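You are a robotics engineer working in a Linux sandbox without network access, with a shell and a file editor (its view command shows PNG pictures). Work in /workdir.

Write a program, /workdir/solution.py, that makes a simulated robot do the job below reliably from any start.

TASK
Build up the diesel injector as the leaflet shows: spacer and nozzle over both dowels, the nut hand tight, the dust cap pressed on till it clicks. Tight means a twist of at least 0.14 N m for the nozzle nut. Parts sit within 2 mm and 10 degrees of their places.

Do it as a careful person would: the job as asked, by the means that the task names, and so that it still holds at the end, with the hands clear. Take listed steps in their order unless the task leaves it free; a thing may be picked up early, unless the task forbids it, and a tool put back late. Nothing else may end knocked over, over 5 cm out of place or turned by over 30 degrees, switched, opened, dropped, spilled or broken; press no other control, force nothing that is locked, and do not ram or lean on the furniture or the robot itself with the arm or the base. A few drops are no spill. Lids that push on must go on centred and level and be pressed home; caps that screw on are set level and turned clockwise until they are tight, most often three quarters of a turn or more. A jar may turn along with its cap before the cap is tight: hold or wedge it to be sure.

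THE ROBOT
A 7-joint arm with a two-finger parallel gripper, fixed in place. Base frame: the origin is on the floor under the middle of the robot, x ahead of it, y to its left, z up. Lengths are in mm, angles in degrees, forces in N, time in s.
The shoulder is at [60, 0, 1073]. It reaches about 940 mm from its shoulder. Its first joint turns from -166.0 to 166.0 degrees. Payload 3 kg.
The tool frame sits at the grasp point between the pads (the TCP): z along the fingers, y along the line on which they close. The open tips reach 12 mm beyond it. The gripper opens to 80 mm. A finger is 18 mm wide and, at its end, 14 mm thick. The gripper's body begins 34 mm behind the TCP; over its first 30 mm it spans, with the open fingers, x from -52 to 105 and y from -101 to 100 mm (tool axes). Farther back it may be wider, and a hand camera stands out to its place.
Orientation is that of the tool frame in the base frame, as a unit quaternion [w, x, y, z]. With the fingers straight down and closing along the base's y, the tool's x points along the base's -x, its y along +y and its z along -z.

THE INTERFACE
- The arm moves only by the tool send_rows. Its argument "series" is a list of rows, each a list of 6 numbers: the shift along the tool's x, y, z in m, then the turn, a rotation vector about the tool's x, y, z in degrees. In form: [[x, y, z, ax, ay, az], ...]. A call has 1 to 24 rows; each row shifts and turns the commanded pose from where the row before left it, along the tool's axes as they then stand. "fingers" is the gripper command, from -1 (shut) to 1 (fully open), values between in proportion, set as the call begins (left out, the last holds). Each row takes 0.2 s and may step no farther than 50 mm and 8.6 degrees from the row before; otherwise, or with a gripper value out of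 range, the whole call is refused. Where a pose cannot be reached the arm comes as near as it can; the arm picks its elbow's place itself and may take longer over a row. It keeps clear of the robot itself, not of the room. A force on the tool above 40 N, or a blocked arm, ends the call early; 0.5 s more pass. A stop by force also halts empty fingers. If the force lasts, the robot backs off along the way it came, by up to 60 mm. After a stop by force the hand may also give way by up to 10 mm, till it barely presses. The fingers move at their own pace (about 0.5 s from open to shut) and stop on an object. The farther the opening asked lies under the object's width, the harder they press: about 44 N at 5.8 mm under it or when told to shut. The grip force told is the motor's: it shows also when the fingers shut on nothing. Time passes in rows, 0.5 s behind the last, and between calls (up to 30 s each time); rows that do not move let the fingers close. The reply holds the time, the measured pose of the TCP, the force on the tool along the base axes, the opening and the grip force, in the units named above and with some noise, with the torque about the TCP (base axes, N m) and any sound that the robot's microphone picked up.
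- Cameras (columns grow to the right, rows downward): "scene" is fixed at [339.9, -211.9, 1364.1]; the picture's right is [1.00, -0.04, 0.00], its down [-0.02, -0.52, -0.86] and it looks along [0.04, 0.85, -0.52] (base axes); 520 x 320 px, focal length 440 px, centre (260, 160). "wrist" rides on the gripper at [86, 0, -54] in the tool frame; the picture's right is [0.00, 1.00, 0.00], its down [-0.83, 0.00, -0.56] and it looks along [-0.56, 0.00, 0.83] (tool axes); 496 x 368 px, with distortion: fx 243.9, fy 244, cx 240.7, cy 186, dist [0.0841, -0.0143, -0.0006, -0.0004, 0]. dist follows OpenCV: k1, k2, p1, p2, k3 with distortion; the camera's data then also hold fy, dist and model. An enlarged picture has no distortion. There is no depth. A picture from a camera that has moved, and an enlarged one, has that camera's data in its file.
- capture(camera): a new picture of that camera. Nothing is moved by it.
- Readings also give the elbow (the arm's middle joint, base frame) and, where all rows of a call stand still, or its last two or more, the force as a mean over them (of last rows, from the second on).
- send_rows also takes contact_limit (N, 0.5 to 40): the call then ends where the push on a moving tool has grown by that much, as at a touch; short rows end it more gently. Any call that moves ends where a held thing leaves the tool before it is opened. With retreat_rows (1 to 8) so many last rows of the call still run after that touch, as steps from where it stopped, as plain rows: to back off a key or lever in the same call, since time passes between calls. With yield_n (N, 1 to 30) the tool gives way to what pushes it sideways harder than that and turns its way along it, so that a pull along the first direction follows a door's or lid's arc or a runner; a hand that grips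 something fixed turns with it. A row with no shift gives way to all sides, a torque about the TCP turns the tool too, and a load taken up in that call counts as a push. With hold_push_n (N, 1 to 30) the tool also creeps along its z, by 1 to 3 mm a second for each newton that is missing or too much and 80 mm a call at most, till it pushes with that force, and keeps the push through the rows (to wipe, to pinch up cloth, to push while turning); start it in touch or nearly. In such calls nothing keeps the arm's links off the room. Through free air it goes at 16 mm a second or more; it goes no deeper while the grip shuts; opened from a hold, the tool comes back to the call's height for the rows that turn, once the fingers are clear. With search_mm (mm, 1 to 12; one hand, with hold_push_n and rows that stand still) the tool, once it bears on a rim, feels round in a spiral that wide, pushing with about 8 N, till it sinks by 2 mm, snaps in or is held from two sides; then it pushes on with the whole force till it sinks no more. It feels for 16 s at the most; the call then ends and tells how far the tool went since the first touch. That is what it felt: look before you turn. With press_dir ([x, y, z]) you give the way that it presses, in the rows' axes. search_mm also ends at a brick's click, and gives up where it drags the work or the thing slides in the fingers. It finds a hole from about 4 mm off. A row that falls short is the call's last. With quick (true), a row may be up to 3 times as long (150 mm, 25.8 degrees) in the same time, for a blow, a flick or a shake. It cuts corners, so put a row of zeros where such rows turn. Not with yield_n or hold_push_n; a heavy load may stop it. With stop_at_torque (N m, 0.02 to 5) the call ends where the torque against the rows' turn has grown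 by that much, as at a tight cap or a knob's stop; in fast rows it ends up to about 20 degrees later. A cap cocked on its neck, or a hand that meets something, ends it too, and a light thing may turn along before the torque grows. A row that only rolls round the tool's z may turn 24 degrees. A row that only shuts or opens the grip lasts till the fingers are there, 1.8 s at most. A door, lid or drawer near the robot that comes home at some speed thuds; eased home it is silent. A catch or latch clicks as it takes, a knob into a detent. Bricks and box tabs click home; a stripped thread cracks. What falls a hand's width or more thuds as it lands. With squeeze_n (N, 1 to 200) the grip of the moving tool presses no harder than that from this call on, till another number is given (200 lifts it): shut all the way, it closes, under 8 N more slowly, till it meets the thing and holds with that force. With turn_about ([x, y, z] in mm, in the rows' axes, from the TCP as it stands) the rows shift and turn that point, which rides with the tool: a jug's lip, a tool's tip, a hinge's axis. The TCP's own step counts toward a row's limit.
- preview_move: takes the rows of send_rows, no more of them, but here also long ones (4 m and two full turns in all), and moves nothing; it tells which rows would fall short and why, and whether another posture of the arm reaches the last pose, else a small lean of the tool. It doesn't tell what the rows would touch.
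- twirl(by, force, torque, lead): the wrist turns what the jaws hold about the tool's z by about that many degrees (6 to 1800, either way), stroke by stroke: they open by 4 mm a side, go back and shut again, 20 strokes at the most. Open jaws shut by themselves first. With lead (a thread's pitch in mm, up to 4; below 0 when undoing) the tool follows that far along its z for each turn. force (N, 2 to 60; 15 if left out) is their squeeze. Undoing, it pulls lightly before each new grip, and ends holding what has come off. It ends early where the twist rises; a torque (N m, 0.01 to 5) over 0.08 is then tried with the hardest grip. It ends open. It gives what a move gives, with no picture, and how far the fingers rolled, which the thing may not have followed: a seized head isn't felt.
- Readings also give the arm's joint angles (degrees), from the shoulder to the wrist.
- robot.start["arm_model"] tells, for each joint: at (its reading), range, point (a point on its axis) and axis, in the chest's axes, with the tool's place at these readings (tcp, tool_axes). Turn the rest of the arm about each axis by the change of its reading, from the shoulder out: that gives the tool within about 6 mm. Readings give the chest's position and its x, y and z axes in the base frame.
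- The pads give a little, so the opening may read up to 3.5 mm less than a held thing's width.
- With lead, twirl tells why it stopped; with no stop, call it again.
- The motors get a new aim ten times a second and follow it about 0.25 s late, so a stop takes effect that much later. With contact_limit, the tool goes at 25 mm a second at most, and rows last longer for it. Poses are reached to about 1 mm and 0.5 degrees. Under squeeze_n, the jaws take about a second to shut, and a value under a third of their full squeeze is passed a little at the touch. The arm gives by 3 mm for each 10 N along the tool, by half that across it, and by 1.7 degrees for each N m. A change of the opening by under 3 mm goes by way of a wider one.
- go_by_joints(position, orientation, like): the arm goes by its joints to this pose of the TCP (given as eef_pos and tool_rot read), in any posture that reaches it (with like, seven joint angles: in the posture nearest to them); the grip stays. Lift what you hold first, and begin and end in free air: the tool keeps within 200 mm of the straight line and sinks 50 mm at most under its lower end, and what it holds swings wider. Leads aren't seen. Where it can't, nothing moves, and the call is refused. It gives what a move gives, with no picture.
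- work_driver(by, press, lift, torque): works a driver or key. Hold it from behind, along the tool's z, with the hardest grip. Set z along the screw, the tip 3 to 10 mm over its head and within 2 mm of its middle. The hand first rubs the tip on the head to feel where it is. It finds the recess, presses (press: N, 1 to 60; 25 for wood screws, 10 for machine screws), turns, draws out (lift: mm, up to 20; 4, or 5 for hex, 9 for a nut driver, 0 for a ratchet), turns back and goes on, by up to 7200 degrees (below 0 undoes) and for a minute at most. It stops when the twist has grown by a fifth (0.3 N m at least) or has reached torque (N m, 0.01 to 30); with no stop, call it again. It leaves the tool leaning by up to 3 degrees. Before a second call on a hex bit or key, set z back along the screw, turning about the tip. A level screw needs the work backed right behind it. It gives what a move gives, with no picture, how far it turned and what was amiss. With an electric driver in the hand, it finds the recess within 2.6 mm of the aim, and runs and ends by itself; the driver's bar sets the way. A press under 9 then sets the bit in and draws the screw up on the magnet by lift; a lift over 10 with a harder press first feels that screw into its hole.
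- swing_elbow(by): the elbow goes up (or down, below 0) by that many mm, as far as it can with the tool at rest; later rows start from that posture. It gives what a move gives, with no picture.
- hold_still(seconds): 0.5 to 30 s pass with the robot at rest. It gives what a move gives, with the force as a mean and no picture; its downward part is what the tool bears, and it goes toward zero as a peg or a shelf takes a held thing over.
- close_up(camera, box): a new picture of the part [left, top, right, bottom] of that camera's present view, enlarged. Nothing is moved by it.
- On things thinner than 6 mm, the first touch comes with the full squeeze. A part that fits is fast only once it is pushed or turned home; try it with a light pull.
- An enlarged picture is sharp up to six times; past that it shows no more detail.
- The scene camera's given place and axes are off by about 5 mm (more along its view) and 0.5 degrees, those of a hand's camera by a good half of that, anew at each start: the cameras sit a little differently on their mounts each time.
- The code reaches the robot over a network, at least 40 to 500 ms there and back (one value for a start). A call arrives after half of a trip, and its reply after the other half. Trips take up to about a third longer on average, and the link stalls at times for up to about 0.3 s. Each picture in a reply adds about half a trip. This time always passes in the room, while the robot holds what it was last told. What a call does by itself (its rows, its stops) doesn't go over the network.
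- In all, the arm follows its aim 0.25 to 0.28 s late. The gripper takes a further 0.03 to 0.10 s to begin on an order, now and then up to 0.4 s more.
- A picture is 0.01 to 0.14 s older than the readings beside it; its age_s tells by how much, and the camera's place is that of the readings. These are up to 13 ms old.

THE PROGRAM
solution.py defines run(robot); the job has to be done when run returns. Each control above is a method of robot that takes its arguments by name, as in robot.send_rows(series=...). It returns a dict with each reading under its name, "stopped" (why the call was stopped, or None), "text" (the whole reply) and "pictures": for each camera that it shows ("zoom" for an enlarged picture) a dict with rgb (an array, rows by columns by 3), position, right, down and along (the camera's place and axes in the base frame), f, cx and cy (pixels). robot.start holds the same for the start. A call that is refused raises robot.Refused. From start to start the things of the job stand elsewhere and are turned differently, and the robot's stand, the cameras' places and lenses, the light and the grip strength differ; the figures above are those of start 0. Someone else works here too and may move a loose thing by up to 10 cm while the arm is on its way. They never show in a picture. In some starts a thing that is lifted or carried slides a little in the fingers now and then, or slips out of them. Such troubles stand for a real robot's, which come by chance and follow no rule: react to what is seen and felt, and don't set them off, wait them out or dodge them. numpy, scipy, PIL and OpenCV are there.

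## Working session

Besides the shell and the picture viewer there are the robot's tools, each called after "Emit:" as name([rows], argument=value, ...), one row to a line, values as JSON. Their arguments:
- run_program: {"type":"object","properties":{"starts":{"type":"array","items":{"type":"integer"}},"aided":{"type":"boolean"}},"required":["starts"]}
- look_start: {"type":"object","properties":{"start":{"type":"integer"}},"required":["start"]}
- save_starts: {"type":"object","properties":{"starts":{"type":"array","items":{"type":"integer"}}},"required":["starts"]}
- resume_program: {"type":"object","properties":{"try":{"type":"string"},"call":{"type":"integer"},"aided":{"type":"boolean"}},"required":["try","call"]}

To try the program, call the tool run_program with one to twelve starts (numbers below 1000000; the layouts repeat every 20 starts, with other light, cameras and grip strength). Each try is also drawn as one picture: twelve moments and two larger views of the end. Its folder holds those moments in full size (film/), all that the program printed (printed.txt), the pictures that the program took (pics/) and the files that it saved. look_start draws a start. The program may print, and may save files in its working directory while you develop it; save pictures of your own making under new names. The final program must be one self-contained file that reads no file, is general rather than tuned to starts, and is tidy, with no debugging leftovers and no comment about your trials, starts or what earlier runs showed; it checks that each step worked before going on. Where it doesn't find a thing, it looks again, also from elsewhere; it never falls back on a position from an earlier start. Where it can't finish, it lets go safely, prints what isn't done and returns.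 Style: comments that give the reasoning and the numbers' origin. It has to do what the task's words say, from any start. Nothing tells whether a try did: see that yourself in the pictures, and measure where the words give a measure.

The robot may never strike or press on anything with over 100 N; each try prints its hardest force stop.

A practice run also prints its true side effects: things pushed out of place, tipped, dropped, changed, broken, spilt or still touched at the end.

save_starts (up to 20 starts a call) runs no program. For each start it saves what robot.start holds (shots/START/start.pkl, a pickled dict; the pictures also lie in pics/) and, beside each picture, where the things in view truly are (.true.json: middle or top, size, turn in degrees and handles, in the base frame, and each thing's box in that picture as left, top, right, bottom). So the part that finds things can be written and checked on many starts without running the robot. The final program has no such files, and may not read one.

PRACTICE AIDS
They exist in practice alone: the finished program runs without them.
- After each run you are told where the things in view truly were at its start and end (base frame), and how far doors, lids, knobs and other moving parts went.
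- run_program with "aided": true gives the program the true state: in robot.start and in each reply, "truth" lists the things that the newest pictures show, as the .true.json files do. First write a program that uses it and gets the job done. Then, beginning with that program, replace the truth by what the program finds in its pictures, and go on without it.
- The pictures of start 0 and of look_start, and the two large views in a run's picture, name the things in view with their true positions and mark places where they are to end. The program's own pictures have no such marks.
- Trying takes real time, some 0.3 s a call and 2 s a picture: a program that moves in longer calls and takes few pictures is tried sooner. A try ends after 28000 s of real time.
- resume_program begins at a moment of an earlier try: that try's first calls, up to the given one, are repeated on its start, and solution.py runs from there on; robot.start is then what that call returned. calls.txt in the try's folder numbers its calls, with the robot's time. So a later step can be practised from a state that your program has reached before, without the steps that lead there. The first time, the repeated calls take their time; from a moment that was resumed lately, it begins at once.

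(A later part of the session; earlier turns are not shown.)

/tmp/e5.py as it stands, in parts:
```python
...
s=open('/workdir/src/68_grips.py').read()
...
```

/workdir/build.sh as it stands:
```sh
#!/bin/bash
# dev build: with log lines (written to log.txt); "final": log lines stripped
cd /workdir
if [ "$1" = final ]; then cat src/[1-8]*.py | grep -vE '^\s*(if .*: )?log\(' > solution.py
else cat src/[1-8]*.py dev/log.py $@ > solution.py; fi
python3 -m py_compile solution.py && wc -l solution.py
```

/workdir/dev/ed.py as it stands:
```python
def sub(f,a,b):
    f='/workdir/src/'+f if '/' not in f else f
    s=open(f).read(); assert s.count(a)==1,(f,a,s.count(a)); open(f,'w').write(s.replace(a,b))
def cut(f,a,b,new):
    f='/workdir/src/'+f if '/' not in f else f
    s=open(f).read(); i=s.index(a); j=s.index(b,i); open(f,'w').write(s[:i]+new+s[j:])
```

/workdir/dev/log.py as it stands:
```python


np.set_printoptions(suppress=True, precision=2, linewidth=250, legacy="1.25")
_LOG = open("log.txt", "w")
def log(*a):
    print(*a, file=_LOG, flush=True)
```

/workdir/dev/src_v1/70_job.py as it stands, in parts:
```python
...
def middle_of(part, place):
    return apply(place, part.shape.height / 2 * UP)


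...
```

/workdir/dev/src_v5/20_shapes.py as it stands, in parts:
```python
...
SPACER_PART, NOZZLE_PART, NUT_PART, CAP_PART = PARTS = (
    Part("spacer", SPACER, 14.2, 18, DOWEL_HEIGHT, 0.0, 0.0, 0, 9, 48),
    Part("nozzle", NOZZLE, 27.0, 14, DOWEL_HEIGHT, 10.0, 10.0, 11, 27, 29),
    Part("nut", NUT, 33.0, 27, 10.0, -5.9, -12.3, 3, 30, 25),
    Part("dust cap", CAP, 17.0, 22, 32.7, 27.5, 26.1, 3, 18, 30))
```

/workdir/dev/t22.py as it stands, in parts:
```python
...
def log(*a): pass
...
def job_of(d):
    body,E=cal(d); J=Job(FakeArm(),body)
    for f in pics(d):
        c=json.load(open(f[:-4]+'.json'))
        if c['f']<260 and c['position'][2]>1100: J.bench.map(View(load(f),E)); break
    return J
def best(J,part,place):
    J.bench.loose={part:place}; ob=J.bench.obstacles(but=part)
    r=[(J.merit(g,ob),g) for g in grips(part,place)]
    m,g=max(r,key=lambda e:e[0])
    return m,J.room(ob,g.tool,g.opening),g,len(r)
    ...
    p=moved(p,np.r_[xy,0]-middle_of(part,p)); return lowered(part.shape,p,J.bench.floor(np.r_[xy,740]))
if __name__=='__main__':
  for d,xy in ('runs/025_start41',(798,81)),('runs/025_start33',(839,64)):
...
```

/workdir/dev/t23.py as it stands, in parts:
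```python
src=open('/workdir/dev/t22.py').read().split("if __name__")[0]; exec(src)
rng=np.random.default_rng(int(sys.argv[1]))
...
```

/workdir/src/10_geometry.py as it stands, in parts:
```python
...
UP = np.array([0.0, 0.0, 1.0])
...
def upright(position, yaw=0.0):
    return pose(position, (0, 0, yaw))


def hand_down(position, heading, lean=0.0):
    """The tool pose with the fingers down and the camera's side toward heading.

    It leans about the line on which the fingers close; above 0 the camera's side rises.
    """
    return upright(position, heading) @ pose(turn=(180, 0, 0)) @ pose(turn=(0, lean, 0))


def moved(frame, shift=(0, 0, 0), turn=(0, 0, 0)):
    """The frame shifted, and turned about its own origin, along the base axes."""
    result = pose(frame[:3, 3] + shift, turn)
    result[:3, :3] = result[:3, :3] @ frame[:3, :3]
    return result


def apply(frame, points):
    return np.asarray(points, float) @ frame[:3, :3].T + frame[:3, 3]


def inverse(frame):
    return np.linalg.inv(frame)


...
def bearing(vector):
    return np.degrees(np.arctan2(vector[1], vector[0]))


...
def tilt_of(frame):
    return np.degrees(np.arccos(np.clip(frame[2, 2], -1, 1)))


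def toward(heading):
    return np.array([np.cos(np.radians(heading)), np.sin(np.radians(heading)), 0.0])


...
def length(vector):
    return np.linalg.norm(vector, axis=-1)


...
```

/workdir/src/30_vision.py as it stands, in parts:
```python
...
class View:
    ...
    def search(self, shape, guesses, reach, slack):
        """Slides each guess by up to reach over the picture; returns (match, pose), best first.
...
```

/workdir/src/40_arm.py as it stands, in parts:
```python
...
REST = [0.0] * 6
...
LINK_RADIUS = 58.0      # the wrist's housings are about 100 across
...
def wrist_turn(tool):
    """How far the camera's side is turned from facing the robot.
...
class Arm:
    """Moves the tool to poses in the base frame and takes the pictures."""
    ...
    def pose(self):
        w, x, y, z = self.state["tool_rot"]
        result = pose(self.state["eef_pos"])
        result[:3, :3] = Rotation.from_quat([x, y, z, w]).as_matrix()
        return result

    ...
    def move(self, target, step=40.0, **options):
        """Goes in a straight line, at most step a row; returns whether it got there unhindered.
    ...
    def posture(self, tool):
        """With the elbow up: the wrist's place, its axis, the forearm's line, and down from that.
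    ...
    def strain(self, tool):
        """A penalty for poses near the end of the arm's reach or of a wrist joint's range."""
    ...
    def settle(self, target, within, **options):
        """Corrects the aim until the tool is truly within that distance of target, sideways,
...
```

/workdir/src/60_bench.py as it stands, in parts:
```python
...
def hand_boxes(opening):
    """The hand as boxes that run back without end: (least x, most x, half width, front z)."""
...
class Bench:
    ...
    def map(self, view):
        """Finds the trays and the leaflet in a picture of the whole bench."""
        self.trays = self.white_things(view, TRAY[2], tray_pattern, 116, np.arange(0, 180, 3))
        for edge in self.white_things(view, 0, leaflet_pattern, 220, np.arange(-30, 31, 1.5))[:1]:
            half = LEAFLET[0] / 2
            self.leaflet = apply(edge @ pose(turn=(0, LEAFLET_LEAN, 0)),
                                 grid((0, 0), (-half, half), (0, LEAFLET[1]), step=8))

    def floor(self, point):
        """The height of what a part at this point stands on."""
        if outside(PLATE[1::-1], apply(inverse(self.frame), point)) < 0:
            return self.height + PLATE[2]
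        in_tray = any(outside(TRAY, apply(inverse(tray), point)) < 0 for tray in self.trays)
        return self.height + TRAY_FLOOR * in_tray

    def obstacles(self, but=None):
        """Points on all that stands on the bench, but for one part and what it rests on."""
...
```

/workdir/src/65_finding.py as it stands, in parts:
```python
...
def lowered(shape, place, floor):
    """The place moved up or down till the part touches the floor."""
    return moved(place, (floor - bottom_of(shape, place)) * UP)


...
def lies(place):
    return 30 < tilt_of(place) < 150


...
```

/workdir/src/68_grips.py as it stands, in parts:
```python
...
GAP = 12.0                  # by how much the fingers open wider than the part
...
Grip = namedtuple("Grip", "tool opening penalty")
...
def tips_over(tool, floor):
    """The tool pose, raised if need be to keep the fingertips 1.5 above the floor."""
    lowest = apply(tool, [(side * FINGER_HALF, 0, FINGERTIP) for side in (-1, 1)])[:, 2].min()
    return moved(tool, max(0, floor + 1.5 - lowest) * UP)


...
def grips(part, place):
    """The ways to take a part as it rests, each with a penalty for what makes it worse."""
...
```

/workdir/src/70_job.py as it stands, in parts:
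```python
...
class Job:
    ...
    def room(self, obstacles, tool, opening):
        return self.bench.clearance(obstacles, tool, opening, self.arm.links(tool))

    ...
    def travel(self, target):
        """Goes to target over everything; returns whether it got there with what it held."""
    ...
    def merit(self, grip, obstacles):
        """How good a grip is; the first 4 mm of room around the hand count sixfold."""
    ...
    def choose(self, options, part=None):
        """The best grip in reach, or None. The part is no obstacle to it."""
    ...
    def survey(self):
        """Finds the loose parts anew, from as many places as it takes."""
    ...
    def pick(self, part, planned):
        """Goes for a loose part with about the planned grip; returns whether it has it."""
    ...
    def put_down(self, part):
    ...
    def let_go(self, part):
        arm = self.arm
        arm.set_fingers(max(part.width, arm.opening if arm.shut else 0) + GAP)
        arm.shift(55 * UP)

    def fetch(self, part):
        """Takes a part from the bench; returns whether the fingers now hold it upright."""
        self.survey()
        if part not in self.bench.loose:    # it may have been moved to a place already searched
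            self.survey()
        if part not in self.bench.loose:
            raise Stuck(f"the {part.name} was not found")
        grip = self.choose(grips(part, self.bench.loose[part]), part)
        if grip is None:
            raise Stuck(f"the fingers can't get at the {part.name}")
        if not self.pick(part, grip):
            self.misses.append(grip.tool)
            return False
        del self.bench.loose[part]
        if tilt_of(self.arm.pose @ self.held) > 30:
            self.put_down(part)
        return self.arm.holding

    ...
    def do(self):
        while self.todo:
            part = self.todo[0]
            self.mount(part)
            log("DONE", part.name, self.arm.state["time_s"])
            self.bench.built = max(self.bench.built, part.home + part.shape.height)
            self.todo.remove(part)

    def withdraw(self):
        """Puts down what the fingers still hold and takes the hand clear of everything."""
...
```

```bash
cd /workdir && cat runs/030*/log.txt; cp dev/final_v1.py solution.py; sed -n 440,478p runs/027_start104/calls.txt | tr '\n' ';'; ls dev
```

```text
LS [754.89 119.56 846.12] 89.6 [-1.6  -2.42 -2.15] 6 0.1831767027984653
LS [555.08 441.93 846.5 ] 135.5 [-3.57 -0.14  0.32] 6 0.4027748740047018
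440 981.0 s close_up;441 982.9 s close_up;442 984.9 s close_up;443 986.4 s close_up;444 988.6 s close_up;445 990.8 s close_up;446 993.0 s close_up;447 994.8 s close_up;448 996.5 s close_up;449 998.5 s close_up;450 1000.1 s close_up;451 1001.9 s close_up;452 1003.4 s close_up;453 1005.2 s close_up;454 1009.2 s send_rows;455 1010.2 s send_rows;456 1011.2 s send_rows;457 1011.5 s close_up;458 1014.3 s preview_move;459 1015.5 s send_rows;460 1018.5 s send_rows;461 1021.3 s send_rows;462 1023.1 s send_rows;463 1024.1 s send_rows;464 1025.1 s send_rows;465 1025.4 s close_up;466 1028.9 s send_rows;467 1030.0 s send_rows;468 1032.8 s send_rows;469 1035.6 s send_rows;470 1036.8 s send_rows;471 1037.8 s send_rows;472 1038.0 s close_up;473 1040.8 s close_up;474 1042.7 s close_up;475 1043.2 s close_up;476 1043.7 s close_up;477 1044.2 s close_up;478 1044.7 s close_up;b.sh
ba0.py
brief.sh
drop.py
ed.py
elbow.py
exp1.py
exp2.py
exp3.py
exp4.py
exp5.py
exp6.py
exph.py
final_v1.py
g.py
held.pkl
invert.py
lib.py
lib0.py
log.py
m.png
m2.png
meas.py
meas2.py
mkset.py
mont.py
onlybody.py
reach.py
res0.pkl
res1.pkl
set1.pkl
sheet.py
sheet_scene0.png
sheet_scene1.png
sheet_wrist0.png
sheet_wrist1.png
show.sh
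src_v1
src_v2
src_v3
src_v4
src_v5
t1.py
t10.py
t11.py
t12.py
t13.py
t14.py
t15.py
t16.py
t17.py
t18.py
t19.py
t2.py
t20.py
t21.py
t22.py
t23.py
t3.py
t4.py
t5.py
t6.py
t7.py
t8.py
t9.py
t9b.py
util.py
```

```bash
cd /workdir && cat > dev/resume.py <<'EOF'

class _Proxy:
    def __init__(s,robot):
        s._r=robot; st=dict(robot.send_rows(series=[REST]))
        st["pictures"]=robot.capture(camera="wrist")["pictures"]
        st["chest position"]=[0,0,1073.]; st["arm_model"]={"point":[[60,0,0]]}; s.start=st
    def __getattr__(s,k): return getattr(s._r,k)
_CASES=[([754.89,119.56,846.12],89.6,[-1.6,-2.42,-2.15],3),([555.08,441.93,846.5],135.5,[-3.57,-0.14,0.32],2)]
def run(robot):
    arm=Arm(_Proxy(robot))
    p,yaw,e,k=min(_CASES,key=lambda c:abs(bearing(c[0])-bearing(arm.pose[:3,3])))
    arm.mount_error=pose(e); job=Job(arm,upright(p,yaw)); job.todo=list(PARTS[k:]); job.bench.built=47.6
    try: job.do()
    except Stuck as r: print("Stopped",r)
    job.withdraw()
EOF
./build.sh dev/resume.py
```

```text
1655 solution.py
```

Emit:
resume_program(try="027_start108", call=185)

```text
start 108: the program ran to its end; ended at 901 s after 207 calls; force stops 0; side effects: none; picture: runs/031_start108/film.png
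truly, at the start (base frame, mm): spacer disc middle [566.0, 610.0, 745.0], turned -77.0 degrees; injector nozzle middle [523.0, 351.0, 759.0], turned 90.0 degrees; nozzle nut middle [670.0, 498.0, 762.0], turned 152.0 degrees; red dust cap middle [551.0, 260.0, 753.0], turned 130.0 degrees; white nut tray middle [693.0, 283.0, 746.0], turned -45.0 degrees
truly, at the end (base frame, mm): nozzle nut middle [555.0, 442.0, 856.0], turned 172.0 degrees; red dust cap middle [555.0, 442.0, 885.0], turned 156.0 degrees; white nut tray middle [693.0, 283.0, 746.0], turned -45.0 degrees; white nozzle tray middle [462.0, 628.0, 746.0], turned -75.0 degrees; leaflet middle [784.0, 666.0, 873.0], turned -36.0 degrees
```

Emit:
resume_program(try="027_start104", call=471)

```text
start 104: the program ran to its end; ended at 2332 s after 242 calls; force stops 0; side effects: none; picture: runs/032_start104/film.png
truly, at the start (base frame, mm): spacer disc middle [560.0, 222.0, 745.0], turned -86.0 degrees; injector nozzle middle [681.0, 44.0, 759.0], turned 4.0 degrees; nozzle nut middle [850.0, -117.0, 766.0], turned -165.0 degrees; red dust cap middle [848.0, 118.0, 753.0], turned 48.0 degrees
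truly, at the end (base frame, mm): spacer disc middle [597.0, 199.0, 749.0], turned -126.0 degrees; nozzle nut middle [755.0, 120.0, 857.0], turned -92.0 degrees; red dust cap middle [848.0, 118.0, 753.0], turned 48.0 degrees; white nozzle tray middle [740.0, 330.0, 746.0], turned -90.0 degrees
Stopped the fingers can't get at the nut
```

```bash
cd /workdir && for d in $(ls -d runs/* | tail -2); do echo == $d; grep -v "^  id" $d/log.txt | cut -c1-200; done; cp dev/final_v1.py solution.py
```

```text
== runs/031_start108
choose 68.7 12.8 wrist 162 lean 0 open 80 pen 1.5 strain 17.7 rank 0
closer 0.51 nut [628. 537. 754.]
survey 480.9 0 [('nut', [630.0, 538.0, 753.0], 95), ('dust cap', [550.0, 261.0, 754.0], 0)]
choose 11.3 -9.7 wrist 167 lean 0 open 57 pen 20.0 strain 21.0 rank 0
above 0.68 0.7 nut [-0.43 -0.46 -0.58] 94
near 1.01 [0.69 0.49 1.37]
grip [  50  -30   61 -154] 45.2 [  0.45 -22.43  -1.35] at [620.01 557.63 755.39] 123.8 95
choose 14.7 -2.2 wrist 158 lean -20 open 57 pen 33.1 strain 1.1 rank 0
put down [ 108  -19   55 -143] [394.03 449.37 756.35] 94.3813397383061
untwisted [ 38.  -5.   3. 120.   0.  65.  -5.]
survey 552.7 0 [('nut', [387.0, 446.0, 754.0], 95), ('dust cap', [550.0, 261.0, 754.0], 0)]
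choose 12.9 28.5 wrist 69 lean -33 open 39 pen 3.2 strain 0.2 rank 0
above 1.23 1.23 nut [ 0.53 -0.91  0.4 ] 94
near 1.45 [-0.32  0.14 -0.42]
grip [ 124   70   27 -135] 27.2 [-25.45  -0.    17.94] at [377.37 465.18 754.92] 70.4 93
choose 27.2 29.0 wrist 68 lean 55 open 39 pen 2.8 strain 0.2 rank 0
  > send_rows 599.5 stopped in row 8: the held thing left the tool; the commanded pose is now the measured one None [-0.1, -0.3, 0.1] 0.1
survey 606.9 0 [('nut', [355.0, 432.0, 755.0], 95), ('dust cap', [550.0, 260.0, 754.0], 0)]
choose 10.9 27.2 wrist 97 lean -33 open 39 pen 3.2 strain 0.5 rank 0
above 1.27 1.27 nut [ 0.56  0.25 -0.94] 95
near 1.42 [ 0.03 -0.01 -0.25]
grip [ 122   50   41 -142] 27.4 [-25.2   -0.    18.07] at [336.24 444.76 755.28] 120.8 94
choose 17.1 28.7 wrist 97 lean 55 open 39 pen 2.8 strain 0.5 rank 0
put down [118 -42  51 -41] [367.43 443.28 772.99] 6.368507867975078
  > send_rows 671.0 stopped in row 5: the force on the tool changed by as much as was asked; the commanded pose now lies on the row's line, as far along as the tool got None [0.5, 0.0, 0.1] 27.0
untwisted [ 35.  -5.   6. 120.   0.  65.  -5.]
survey 683.6 0 [('nut', [366.0, 442.0, 763.0], 0), ('dust cap', [550.0, 260.0, 755.0], 0)]
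choose 36.8 31.8 wrist 68 lean 0 open 39 pen 0.0 strain 0.2 rank 0
above 1.24 1.24 nut [ 0.16  0.11 -0.08] 0
near 1.24 [0.16 0.14 0.09]
grip [128 -12  23 -57] 24.1 [-0.16 -0.1  33.1 ] at [366.61 441.72 740.4 ] 30.7 0
held at first 1.22
held 1.22 [-0.35 -0.09 33.26] [0.13 0.18 1.84]
settled [-0.15 -0.16 -0.66]
  > send_rows 724.1 stopped in row 12: the force on the tool changed by as much as was asked; the commanded pose now lies on the row's line, as far along as the tool got None [-0.4, -0.3, 0.1] 24.1
down [-0.15  0.24 -0.46] [-0.4 -0.3  0.1]
held at first 0.93
held 0.93 [-0.56  0.08 33.31] [-0.05  0.   -0.6 ]
height -0.51
on injector nut 1.02 [-0.32  1.5  -7.97] 0.3 -23.2
above home 6.29
twirl 799.5 [555.1 442.4 871. ] None
  > twirl 840.8 the twist at the wrist rose to the torque asked for None [0.8, 0.9, -0.1] 38.7
twirl 840.8 [555.  441.8 869.9] the twist at the wrist rose to the torque asked for
on injector nut 0.93 [ -0.15   0.04 -12.24] 0.1 -24.1
above home 0.07
DONE nut 845.0
survey 851.3 0 [('dust cap', [550.0, 261.0, 755.0], 0)]
choose 16.2 31.8 wrist 25 lean 0 open 34 pen 0.0 strain 0.2 rank 0
above 1.4 1.4 dust cap [ 0.34 -0.58 -0.54] 0
near 1.34 [ 0.06  0.29 -0.09]
grip [124  -4  23 -19] 20.1 [ 0.08  0.01 16.69] at [550.57 260.07 740.91] 0.0 0
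held at first 1.25
held 1.25 [ 1.   -0.04 17.19] [ 0.15  0.31 -0.16]
settled [ 0.13  0.23 -0.2 ]
down [ 0.33  0.63 -0.6 ] [-1.8 -2.3  6.7]
held at first 1.23
held 1.23 [ 1.08  0.07 17.25] [-0.13  0.07  0.01]
height -0.66
press [0.23 0.83 4.4 ] [-2.1 -1.9  9.4]
  > send_rows 893.5 None snap [-5.3, -5.2, 12.9] 19.8
press [0.13 0.33 3.3 ] [-5.3 -5.2 12.9]
on injector dust cap 1.23 [-0.25  0.07 26.04] 0.3 -0.0
above home -0.0
DONE dust cap 899.3
== runs/032_start104
  off 3 [ 61.47  -8.34 -33.35] time_s: 1049.6 [91.0, 92.5, -112.5, 101.0, 88.5, 112.6, 118.9]
  off 5 [ 61.47  -8.34 -33.35] time_s: 1050.6 [91.0, 92.5, -112.5, 101.0, 88.5, 112.6, 118.9]
  off 5 [ 61.47  -8.34 -33.35] time_s: 1051.6 [91.0, 92.5, -112.5, 101.0, 88.5, 112.6, 118.9]
untwisted [ 33.  -5.   7. 120.   1.  65.  -6.]
choose: none 12 0
closer 0.68 nut [938. 300. 756.]
survey 2105.6 6 [('nut', [938.0, 300.0, 756.0], 86), ('dust cap', [850.0, 122.0, 754.0], 0)]
choose: none 2590 0
```

```bash
cd /workdir && cat > dev/t24.py <<'EOF'
src=open('/workdir/dev/t22.py').read().split("if __name__")[0]; exec(src)
rng=np.random.default_rng(int(sys.argv[1]))
by={}
for d in sorted(glob.glob('runs/02[2-6]_start*')):
    if os.path.exists(d+'/log.txt') and 'LS [' in open(d+'/log.txt').read() and 'survey' in open(d+'/log.txt').read(): by[int(d.split('start')[1])%20]=d
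for k in sorted(by)[int(sys.argv[1])::int(sys.argv[2])]:
    d=by[k]; j=job_of(d); B=j.bench
    first=eval(re.search(r'survey \S+ \d (\[.*\])',open(d+'/log.txt').read())[1])
    P={p.name:p for p in PARTS}
    base={P[n]:lowered(P[n].shape,upright(m,rng.uniform(0,360)),B.floor(np.array(m))) for n,m,t in first}
    bad=[];tot=0
    for i,part in enumerate(PARTS):
        if part not in base: continue
        B.built=[17.3,17.3,47.6,47.6][i]
        for n in range(14):
            place=moved(base[part],rng.uniform(40,100)*toward(rng.uniform(0,360)),(0,0,rng.uniform(0,360)))
            place=lowered(part.shape,place,B.floor(place[:3,3]))
            B.loose={p:q for p,q in base.items() if PARTS.index(p)>i}; B.loose[part]=place
            ob=B.obstacles(but=part)
            if cdist(ob[:,:2],[place[:2,3]]).min()<part.shape.radius+6 or B.floor(place[:3,3])>B.height+5: continue
            tot+=1
            m,g=max(((j.merit(g,ob),g) for g in grips(part,place)),key=lambda e:e[0])
            if m<-15: bad.append((part.name,place[:2,3].round().tolist(),round(length((place[:3,3]-j.arm.shoulder)[:2])),round(m,1),round(j.room(ob,g.tool,g.opening),1),round(np.degrees(np.arcsin(g.tool[2,0])))))
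    print(k,d,'r body',round(length((B.frame[:3,3]-j.arm.shoulder)[:2])),tot,bad,flush=True)
EOF
nproc; (for i in 0 1 2 3; do timeout 550 python3 dev/t24.py $i 4 > /tmp/c$i.txt 2>&1 & done; wait); cat /tmp/c[0-3].txt | sed 's/np.float64//g' | sort -n
```

```text
2
0 runs/026_start60 r body 663 28 []
1 runs/026_start21 r body 599 42 []
2 runs/022_start22 r body 643 42 []
3 runs/026_start63 r body 524 37 []
```

```bash
cd /workdir && for d in runs/02[2-6]_start*; do [ -f $d/log.txt ] && grep -m1 "^LS" $d/log.txt | python3 -c "
import sys,re,math
l=sys.stdin.read()
if l:
    x,y,z=map(float,re.search(r'\[(.*?)\]',l)[1].split()); print(int('$d'.split('start')[1])%20, round(math.hypot(x-60,y)))"; done | sort -n | uniq | awk '!s[$1]++' | tr '\n' ';'
cat > dev/t25.py <<'EOF'
src=open('/workdir/dev/t22.py').read().split("if __name__")[0]; exec(src)
j=job_of('runs/026_start64'); B=j.bench; B.built=47.6
for xy in (911,120),(935,120),(945,120),(900,200),(900,30):
  for part in SPACER_PART,CAP_PART,NUT_PART:
    t=time.time()
    m,room,g,n=best(j,part,upright([*xy,740],10))
    print(xy,part.name,round(m,1),round(room,1),'wrist',round(wrist_turn(g.tool)),'lean',round(np.degrees(np.arcsin(g.tool[2,0]))),'open',g.opening,'pen',g.penalty,'stretch',round(length(j.arm.posture(g.tool)[0]-j.arm.shoulder)),n,'%.1fs'%(time.time()-t))
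EOF
OMP_NUM_THREADS=1 OPENBLAS_NUM_THREADS=1 python3 dev/t25.py
```

```text
0 663;1 599;2 643;3 524;4 706;5 596;6 566;7 616;8 664;9 682;10 585;11 516;12 573;13 599;14 613;15 623;18 495;19 672;(911, 120) spacer -inf -8.2 wrist 182 lean 0 open 30.0 pen 0.0 stretch 779 1440 4.9s
(911, 120) dust cap -inf -5.4 wrist 182 lean 0 open 34.0 pen 0.0 stretch 779 1440 5.4s
(911, 120) nut -70.9 -3.9 wrist 33 lean -24 open 33.0 pen 21.0 stretch 717 240 0.9s
(935, 120) spacer -inf -13.5 wrist 183 lean 0 open 30.0 pen 0.0 stretch 803 1440 5.4s
(935, 120) dust cap -inf -13.5 wrist 183 lean 0 open 34.0 pen 0.0 stretch 803 1440 4.6s
(935, 120) nut -inf -10.5 wrist 213 lean 0 open 39.0 pen 0.0 stretch 801 240 0.7s
(945, 120) spacer -inf -14.0 wrist 183 lean 0 open 30.0 pen 0.0 stretch 813 1440 4.6s
(945, 120) dust cap -inf -14.0 wrist 183 lean 0 open 34.0 pen 0.0 stretch 812 1440 4.9s
(945, 120) nut -inf -13.9 wrist 213 lean 0 open 39.0 pen 0.0 stretch 810 240 0.9s
(900, 200) spacer -17.8 5.0 wrist -33 lean -33 open 30.0 pen 16.5 stretch 716 1440 4.8s
(900, 200) dust cap -17.8 5.0 wrist -33 lean -33 open 34.0 pen 16.5 stretch 716 1440 4.9s
(900, 200) nut -15.8 5.0 wrist 147 lean 36 open 39.0 pen 18.0 stretch 708 240 0.8s
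(900, 30) spacer -4.5 9.8 wrist 38 lean -24 open 30.0 pen 12.0 stretch 709 1440 5.9s
(900, 30) dust cap -4.3 9.8 wrist 38 lean -24 open 34.0 pen 12.0 stretch 709 1440 5.7s
(900, 30) nut -0.5 21.4 wrist 38 lean -24 open 39.0 pen 12.0 stretch 706 240 0.9s
```

```bash
cd /workdir && cat > dev/t25.py <<'EOF'
src=open('/workdir/dev/t22.py').read().split("if __name__")[0]; exec(src)
j=job_of('runs/026_start64'); B=j.bench; B.built=47.6
part=CAP_PART; place=upright([911,120,740]); B.loose={part:place}; ob=B.obstacles(but=part)
print(B.leaflet[B.leaflet[:,2]<742][[0,-1]], B.frame[:3,3])
def why(tool,opening):
    links=j.arm.links(tool)
    low, high, half, front = hand_boxes(opening).T
    corners = np.c_[np.r_[low, high], np.zeros(2 * len(low)), np.r_[front, front]]
    x, y, z = apply(inverse(tool), ob).T[..., None]
    gaps = np.maximum(np.maximum(low - x, x - high), np.maximum(abs(y) - half, z - front))
    i,b=np.unravel_index(gaps.argmin(),gaps.shape); D=cdist(links,ob); l,k=np.unravel_index(D.argmin(),D.shape)
    return 'box%d %.0f %s link%d %.0f %s floor %.0f'%(b,gaps.min(),ob[i].round(),l,D.min()-LINK_RADIUS,ob[k].round(),apply(tool, corners[corners[:, 2] < 0])[:, 2].min()-740)
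for lean in -33,-28,-24,24,30,36,42,48:
  for off in range(-60,61,10):
    tool=tips_over(hand_down(place[:3,3]+17*UP,8+off+180*(lean<0),lean),740)
    s=length(j.arm.posture(tool)[0]-j.arm.shoulder)
    if s<724: print(lean,off,'stretch',round(s),'wrist',round(wrist_turn(tool)),why(tool,28))
EOF
OMP_NUM_THREADS=1 OPENBLAS_NUM_THREADS=1 python3 dev/t25.py
```

```text
[[1028.33  -77.87  740.36]
 [ 918.21  327.43  740.36]] [755.29 120.02 740.36]
-33 -40 stretch 718 wrist -40 box8 -19 [768. 120. 894.] link1 -34 [742. 133. 894.] floor 6
-33 -30 stretch 709 wrist -30 box8 -14 [768. 107. 894.] link1 -46 [742. 133. 889.] floor 6
-33 -20 stretch 704 wrist -20 box6 -13 [765. 152. 806.] link1 -43 [742. 124. 889.] floor 6
-33 -10 stretch 700 wrist -10 box6 -13 [768. 124. 806.] link1 -41 [742. 107. 884.] floor 6
-33 0 stretch 699 wrist 0 box6 -12 [765.  98. 801.] link1 -37 [742. 107. 884.] floor 6
-33 10 stretch 700 wrist 10 box8 -10 [768. 133. 894.] link2 -30 [742. 133. 894.] floor 6
-33 20 stretch 704 wrist 20 box8 -18 [768. 129. 894.] link2 -40 [742. 133. 894.] floor 6
-33 30 stretch 709 wrist 30 box8 -17 [768. 107. 894.] link2 -37 [742. 120. 894.] floor 6
-33 40 stretch 718 wrist 40 box3 -6 [768. 107. 874.] link2 -29 [742. 107. 894.] floor 6
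-28 -30 stretch 716 wrist -30 box8 2 [768. 107. 894.] link1 -46 [742. 133. 894.] floor 15
-28 -20 stretch 711 wrist -20 box6 -12 [775. 147. 806.] link1 -49 [742. 124. 894.] floor 15
-28 -10 stretch 707 wrist -10 box6 -13 [768. 124. 816.] link1 -50 [742. 107. 894.] floor 15
-28 0 stretch 706 wrist 0 box6 -12 [775. 103. 801.] link1 -45 [742. 107. 894.] floor 15
-28 10 stretch 707 wrist 10 box6 -2 [775.  88. 786.] link1 -33 [742. 107. 894.] floor 15
-28 20 stretch 711 wrist 20 box8 -4 [768. 133. 894.] link2 -36 [742. 133. 894.] floor 15
-28 30 stretch 716 wrist 30 box8 -9 [768. 116. 894.] link2 -29 [742. 124. 894.] floor 15
-24 -30 stretch 723 wrist -30 box6 7 [775. 152. 776.] link1 -36 [751. 133. 894.] floor 19
-24 -20 stretch 718 wrist -20 box6 -8 [775. 142. 806.] link1 -39 [747. 120. 894.] floor 19
-24 -10 stretch 715 wrist -10 box6 -13 [768. 124. 836.] link1 -41 [747. 111. 894.] floor 19
-24 0 stretch 714 wrist 0 box6 -8 [775. 103. 806.] link1 -39 [747. 107. 894.] floor 19
-24 10 stretch 715 wrist 10 box6 -2 [775.  88. 801.] link1 -30 [751. 107. 894.] floor 19
-24 20 stretch 718 wrist 20 box8 8 [768. 133. 894.] link2 -28 [747. 133. 894.] floor 19
-24 30 stretch 723 wrist 30 box8 -1 [768. 124. 894.] link2 -22 [751. 129. 894.] floor 19
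24 -30 stretch 723 wrist 150 box2 12 [972. 219. 790.] link1 -36 [751. 133. 894.] floor 23
24 -20 stretch 718 wrist 160 box4 18 [768. 120. 894.] link1 -39 [747. 120. 894.] floor 23
24 -10 stretch 715 wrist 170 box4 20 [768. 107. 894.] link1 -41 [747. 111. 894.] floor 23
24 0 stretch 714 wrist 180 box4 18 [768. 129. 894.] link1 -39 [747. 107. 894.] floor 23
24 10 stretch 715 wrist 190 box4 18 [768. 107. 894.] link1 -30 [751. 107. 894.] floor 23
24 20 stretch 718 wrist 200 box8 8 [768. 133. 894.] link2 -28 [747. 133. 894.] floor 23
24 30 stretch 723 wrist 210 box8 -1 [768. 124. 894.] link2 -22 [751. 129. 894.] floor 23
30 -40 stretch 722 wrist 140 box8 -12 [768. 111. 894.] link1 -33 [742. 133. 894.] floor 22
30 -30 stretch 713 wrist 150 box8 -4 [768. 107. 894.] link1 -50 [742. 133. 894.] floor 22
30 -20 stretch 708 wrist 160 box4 3 [768. 133. 894.] link1 -49 [742. 124. 894.] floor 22
30 -10 stretch 704 wrist 170 box4 1 [768. 111. 894.] link1 -48 [742. 107. 894.] floor 22
30 0 stretch 703 wrist 180 box4 1 [768. 111. 894.] link1 -43 [742. 107. 894.] floor 22
30 10 stretch 704 wrist 190 box8 -0 [768. 133. 894.] link2 -33 [742. 133. 894.] floor 22
30 20 stretch 708 wrist 200 box8 -11 [768. 133. 894.] link2 -39 [742. 133. 894.] floor 22
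30 30 stretch 713 wrist 210 box8 -13 [768. 111. 894.] link2 -33 [742. 120. 894.] floor 22
30 40 stretch 722 wrist 220 box3 -6 [768. 107. 894.] link2 -25 [747. 107. 894.] floor 22
36 -40 stretch 715 wrist 140 box8 -25 [768. 129. 894.] link1 -31 [742. 133. 889.] floor 20
36 -30 stretch 706 wrist 150 box8 -23 [768. 107. 894.] link1 -40 [742. 133. 884.] floor 20
36 -20 stretch 700 wrist 160 box8 -16 [768. 107. 894.] link1 -37 [742. 120. 879.] floor 20
36 -10 stretch 697 wrist 170 box4 -13 [768. 124. 889.] link1 -35 [742. 107. 874.] floor 20
36 0 stretch 696 wrist 180 box8 -14 [768. 133. 894.] link1 -32 [742. 107. 874.] floor 20
36 10 stretch 697 wrist 190 box8 -20 [768. 133. 894.] link2 -26 [742. 133. 884.] floor 20
36 20 stretch 700 wrist 200 box8 -25 [768. 120. 894.] link2 -37 [742. 133. 894.] floor 20
36 30 stretch 706 wrist 210 box3 -17 [768. 116. 894.] link2 -40 [742. 116. 894.] floor 20
36 40 stretch 715 wrist 220 box3 -6 [768. 107. 865.] link2 -32 [742. 107. 894.] floor 20
42 -40 stretch 710 wrist 140 box8 -30 [768. 133. 879.] link1 -24 [742. 133. 874.] floor 16
42 -30 stretch 701 wrist 150 box8 -39 [768. 120. 894.] link1 -30 [742. 133. 865.] floor 16
42 -20 stretch 695 wrist 160 box8 -36 [768. 107. 894.] link1 -26 [742. 120. 860.] floor 16
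42 -10 stretch 693 wrist 170 box8 -32 [768. 107. 894.] link1 -24 [742. 107. 855.] floor 16
42 0 stretch 692 wrist 180 box8 -34 [768. 133. 894.] link0 -23 [760. 107. 894.] floor 16
42 10 stretch 693 wrist 190 box8 -39 [768. 129. 894.] link2 -17 [742. 133. 865.] floor 16
42 20 stretch 695 wrist 200 box8 -39 [768. 107. 894.] link2 -27 [742. 129. 879.] floor 16
42 30 stretch 701 wrist 210 box3 -25 [768. 107. 884.] link2 -37 [742. 111. 894.] floor 16
42 40 stretch 710 wrist 220 box3 -12 [785. 117. 825.] link2 -34 [742. 107. 894.] floor 16
48 -50 stretch 722 wrist 130 box3 -18 [785. 120. 825.] link1 2 [742. 133. 860.] floor 8
48 -40 stretch 707 wrist 140 box8 -30 [768. 133. 855.] link1 -18 [742. 133. 855.] floor 8
48 -30 stretch 698 wrist 150 box8 -46 [764. 133. 884.] link1 -25 [725. 123. 825.] floor 8
48 -20 stretch 693 wrist 160 box8 -46 [764. 133. 889.] link1 -31 [725. 117. 825.] floor 8
48 -10 stretch 691 wrist 170 box8 -46 [764. 111. 889.] link0 -41 [742. 124. 894.] floor 8
48 0 stretch 691 wrist 180 box8 -46 [768. 120. 884.] link0 -38 [742. 107. 894.] floor 8
48 10 stretch 691 wrist 190 box8 -46 [755. 107. 894.] link1 -15 [735.  88. 806.] floor 8
48 20 stretch 693 wrist 200 box8 -39 [768. 107. 870.] link2 -19 [742. 129. 865.] floor 8
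48 30 stretch 698 wrist 210 box3 -25 [768. 107. 860.] link2 -29 [742. 107. 884.] floor 8
48 40 stretch 707 wrist 220 box3 -12 [785. 117. 815.] link2 -28 [742. 107. 894.] floor 8
48 50 stretch 722 wrist -130 box3 -2 [775.  93. 806.] link2 -5 [742. 107. 894.] floor 8
```

```bash
cd /workdir && cat > dev/t24.py <<'EOF'
src=open('/workdir/dev/t22.py').read().split("if __name__")[0]; exec(src)
rng=np.random.default_rng(int(sys.argv[1]))
by={}
for d in sorted(glob.glob('runs/0[12]*_start*')):
    if os.path.exists(d+'/log.txt') and 'LS [' in open(d+'/log.txt').read() and re.search(r'survey \S+ \d \[\(',open(d+'/log.txt').read()): by[int(d.split('start')[1])%20]=d
def quick(j,part,place,ob):
    bm,bg=-np.inf,None
    for g in grips(part,place):
        if j.arm.strain(g.tool)==np.inf: continue
        m=j.merit(g,ob)
        if m>bm: bm,bg=m,g
        if m>-15: break
    return bm,bg
for k in sorted(by)[int(sys.argv[1])::int(sys.argv[2])]:
    d=by[k]; j=job_of(d); B=j.bench
    first=eval(re.search(r'survey \S+ \d (\[.*\])',open(d+'/log.txt').read())[1])
    P={p.name:p for p in PARTS}
    base={P[n]:lowered(P[n].shape,upright(m,rng.uniform(0,360)),B.floor(np.array(m))) for n,m,t in first}
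    bad=[];tot=0
    for i,part in enumerate(PARTS):
        if part not in base: continue
        B.built=[17.3,17.3,47.6,47.6][i]
        for n in range(25):
            place=moved(base[part],rng.uniform(40,100)*toward(rng.uniform(0,360)),(0,0,rng.uniform(0,360)))
            place=lowered(part.shape,place,B.floor(place[:3,3]))
            B.loose={p:q for p,q in base.items() if PARTS.index(p)>i}; B.loose[part]=place
            ob=B.obstacles(but=part)
            if cdist(ob[:,:2],[place[:2,3]]).min()<part.shape.radius+6 or B.floor(place[:3,3])>B.height+5: continue
            tot+=1
            m,g=quick(j,part,place,ob)
            if m<-35: bad.append((part.name,apply(inverse(B.frame),place[:3,3])[:2].round().tolist(),round(length((place[:3,3]-j.arm.shoulder)[:2])),round(float(m),1)))
    print(k,d,'r body',round(length((B.frame[:3,3]-j.arm.shoulder)[:2])),tot,bad,flush=True)
EOF
export OMP_NUM_THREADS=1 OPENBLAS_NUM_THREADS=1; (for i in 0 1; do timeout 560 python3 dev/t24.py $i 2 > /tmp/c$i.txt 2>&1 & done; wait); cat /tmp/c[01].txt | sed 's/np.float64//g' | sort -n
```

```text
0 runs/026_start60 r body 663 59 []
1 runs/026_start21 r body 599 70 []
2 runs/022_start22 r body 643 70 []
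3 runs/026_start63 r body 524 74 []
4 runs/026_start64 r body 706 67 [('dust cap', [157.0, 17.0], 864, -inf), ('dust cap', [183.0, -0.0], 887, -inf)]
5 runs/022_start25 r body 596 53 []
6 runs/022_start26 r body 566 58 []
7 runs/022_start27 r body 616 73 []
8 runs/026_start68 r body 664 69 [('nut', [185.0, -104.0], 859, -inf), ('nut', [215.0, -79.0], 886, -inf)]
9 runs/022_start29 r body 682 74 []
10 runs/022_start30 r body 585 58 []
11 runs/026_start31 r body 516 78 []
12 runs/026_start52 r body 573 60 []
13 runs/026_start53 r body 599 72 []
14 runs/026_start54 r body 613 64 []
15 runs/026_start75 r body 623 87 [('nozzle', [167.0, 349.0], 905, -inf), ('nozzle', [188.0, 305.0], 902, -inf), ('nozzle', [188.0, 301.0], 900, -inf), ('nozzle', [175.0, 350.0], 913, -inf)]
16 runs/019_start16 r body 585 67 [('nozzle', [227.0, 190.0], 865, -78.2)]
17 runs/019_start17 r body 623 80 []
18 runs/026_start58 r body 495 73 []
19 runs/026_start59 r body 672 76 []
```

```bash
cd /workdir && cat > /tmp/e.py <<'EOF'
exec(open('/workdir/dev/ed.py').read())
sub('70_job.py', '''        if tilt_of(self.arm.pose @ self.held) > 30:
            self.put_down(part)
''', '''        # Under a hand that leans far the camera can't measure the part well, so it is taken anew.
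        if tilt_of(self.arm.pose @ self.held) > 30 or tilt_of(self.arm.pose) < 150:
            self.put_down(part)
''')
EOF
python3 /tmp/e.py
cat > dev/far.py <<'EOF'

# development only: each part is first stood at the edge of the reach
_mount=Job.mount
def _far(self,part):
    arm,B=self.arm,self.bench
    rng=np.random.default_rng(int(arm.state["time_s"]*10))
    for _ in range(3):
        self.survey(); cur=B.loose[part]; ob=B.obstacles(but=part); done=False
        if lies(cur): break
        if part is NUT_PART and abs(bearing(self.body[:3,3])-38.5)<1:
            h=bearing(cur[:3,3]-arm.shoulder)+180
            g=self.choose([g for g in grips(part,cur) if g.tool[2,0]>0.7 and g.opening==39],part)
            if g and self.pick(part,g):
                del B.loose[part]
                t=hand_down((738,544,768),218.7,-34); t=moved(t,np.array([743,548,763])-middle_of(part,t@self.held))
                if self.travel(moved(t,30*UP)) and arm.settle(t,1.5,contact_limit=3):
                    self.let_go(part); log("LAID FAR",arm.pose[:3,3]); break
                if arm.holding: self.put_down(part)
            continue
        for n in range(400):
            spot=arm.shoulder*[1,1,0]+rng.uniform(862,882)*toward(bearing(self.body[:3,3])+rng.uniform(-26,26)); spot[2]=B.height
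            if B.floor(spot)>B.height or cdist(ob[:,:2],[spot[:2]]).min()<35 or apply(inverse(B.frame),spot)[0]>230: continue
            far=moved(cur,spot-cur[:3,3])
            for g in grips(part,far):
                if g.opening==part.width+GAP and arm.strain(g.tool)<26:
                    near=Grip(moved(g.tool,cur[:3,3]-spot),g.opening,0)
                    if self.room(ob,g.tool,g.opening)>4 and self.room(ob,near.tool,g.opening)>4 and arm.strain(near.tool)<26: done=True; break
            if done: break
        if not done: log("NO FAR SPOT"); break
        if self.pick(part,near):
            del B.loose[part]
            t=moved(arm.aim,spot-(arm.aim@self.held)[:3,3])
            if self.travel(moved(t,30*UP)) and arm.settle(moved(t,5*UP),2,step=8,contact_limit=3):
                arm.move(moved(t,-0.5*UP),step=1.5,contact_limit=3); self.let_go(part)
                log("STOOD FAR",part.name,spot,round(length((spot-arm.shoulder)[:2]))); break
            if arm.holding: self.put_down(part)
    _mount(self,part)
Job.mount=_far
EOF
./build.sh dev/far.py
```

```text
1679 solution.py
```

Emit:
run_program(starts=[108,104,100,109])

```text
start 108: the program ran to its end; ended at 879 s after 440 calls; force stops 0; side effects: none; picture: runs/033_start108/film.png
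truly, at the start (base frame, mm): spacer disc middle [566.0, 610.0, 745.0], turned -77.0 degrees; injector nozzle middle [523.0, 351.0, 759.0], turned 90.0 degrees; nozzle nut middle [670.0, 498.0, 762.0], turned 152.0 degrees; red dust cap middle [551.0, 260.0, 753.0], turned 130.0 degrees; white nut tray middle [693.0, 283.0, 746.0], turned -45.0 degrees
truly, at the end (base frame, mm): nozzle nut middle [555.0, 442.0, 856.0], turned 174.0 degrees; red dust cap middle [555.0, 442.0, 885.0], turned 121.0 degrees; white nozzle tray middle [462.0, 628.0, 746.0], turned -75.0 degrees; white nut tray middle [693.0, 283.0, 746.0], turned -45.0 degrees; leaflet middle [784.0, 666.0, 873.0], turned -36.0 degrees

start 104: the program ran to its end; ended at 1690 s after 790 calls; force stops 0; side effects: none; picture: runs/033_start104/film.png
truly, at the start (base frame, mm): spacer disc middle [560.0, 222.0, 745.0], turned -86.0 degrees; injector nozzle middle [681.0, 44.0, 759.0], turned 4.0 degrees; nozzle nut middle [850.0, -117.0, 766.0], turned -165.0 degrees; red dust cap middle [848.0, 118.0, 753.0], turned 48.0 degrees
truly, at the end (base frame, mm): nozzle nut middle [755.0, 120.0, 856.0], turned -157.0 degrees; red dust cap middle [755.0, 120.0, 885.0], turned -48.0 degrees; white nut tray middle [791.0, -82.0, 746.0], turned -101.0 degrees; white nozzle tray middle [740.0, 330.0, 746.0], turned -90.0 degrees; leaflet middle [1062.0, 147.0, 873.0], turned -75.0 degrees

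start 100: the program ran to its end; ended at 1089 s after 511 calls; force stops 0; side effects: none; picture: runs/033_start100/film.png
truly, at the start (base frame, mm): spacer disc middle [447.0, 406.0, 745.0], turned 110.0 degrees; injector nozzle middle [506.0, 624.0, 759.0], turned -77.0 degrees; nozzle nut middle [387.0, 477.0, 762.0], turned -130.0 degrees; red dust cap middle [637.0, 489.0, 753.0], turned 179.0 degrees
truly, at the end (base frame, mm): nozzle nut middle [520.0, 477.0, 856.0], turned 179.0 degrees; red dust cap middle [520.0, 477.0, 885.0], turned -130.0 degrees; leaflet middle [644.0, 717.0, 873.0], turned -49.0 degrees; white nut tray middle [658.0, 318.0, 746.0], turned -45.0 degrees; white nozzle tray middle [361.0, 615.0, 746.0], turned -45.0 degrees

start 109: the program ran to its end; ended at 494 s after 291 calls; force stops 1, the hardest at 40 N; side effects: none; picture: runs/033_start109/film.png
truly, at the start (base frame, mm): spacer disc middle [516.0, 548.0, 745.0], turned 140.0 degrees; injector nozzle middle [267.0, 477.0, 759.0], turned -163.0 degrees; nozzle nut middle [321.0, 528.0, 762.0], turned -41.0 degrees; red dust cap middle [590.0, 284.0, 753.0], turned 9.0 degrees; white nut tray middle [552.0, 424.0, 746.0], turned -45.0 degrees
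truly, at the end (base frame, mm): spacer disc middle [414.0, 583.0, 851.0], turned 135.0 degrees; injector nozzle middle [414.0, 583.0, 875.0], turned 135.0 degrees; nozzle nut middle [409.0, 898.0, 753.0], turned -56.0 degrees; red dust cap middle [590.0, 284.0, 753.0], turned 9.0 degrees; white nozzle tray middle [255.0, 721.0, 746.0], turned -45.0 degrees; white nut tray middle [552.0, 424.0, 746.0], turned -45.0 degrees
Stopped: the fingers can't get at the nut. Not done: nut, dust cap.
```

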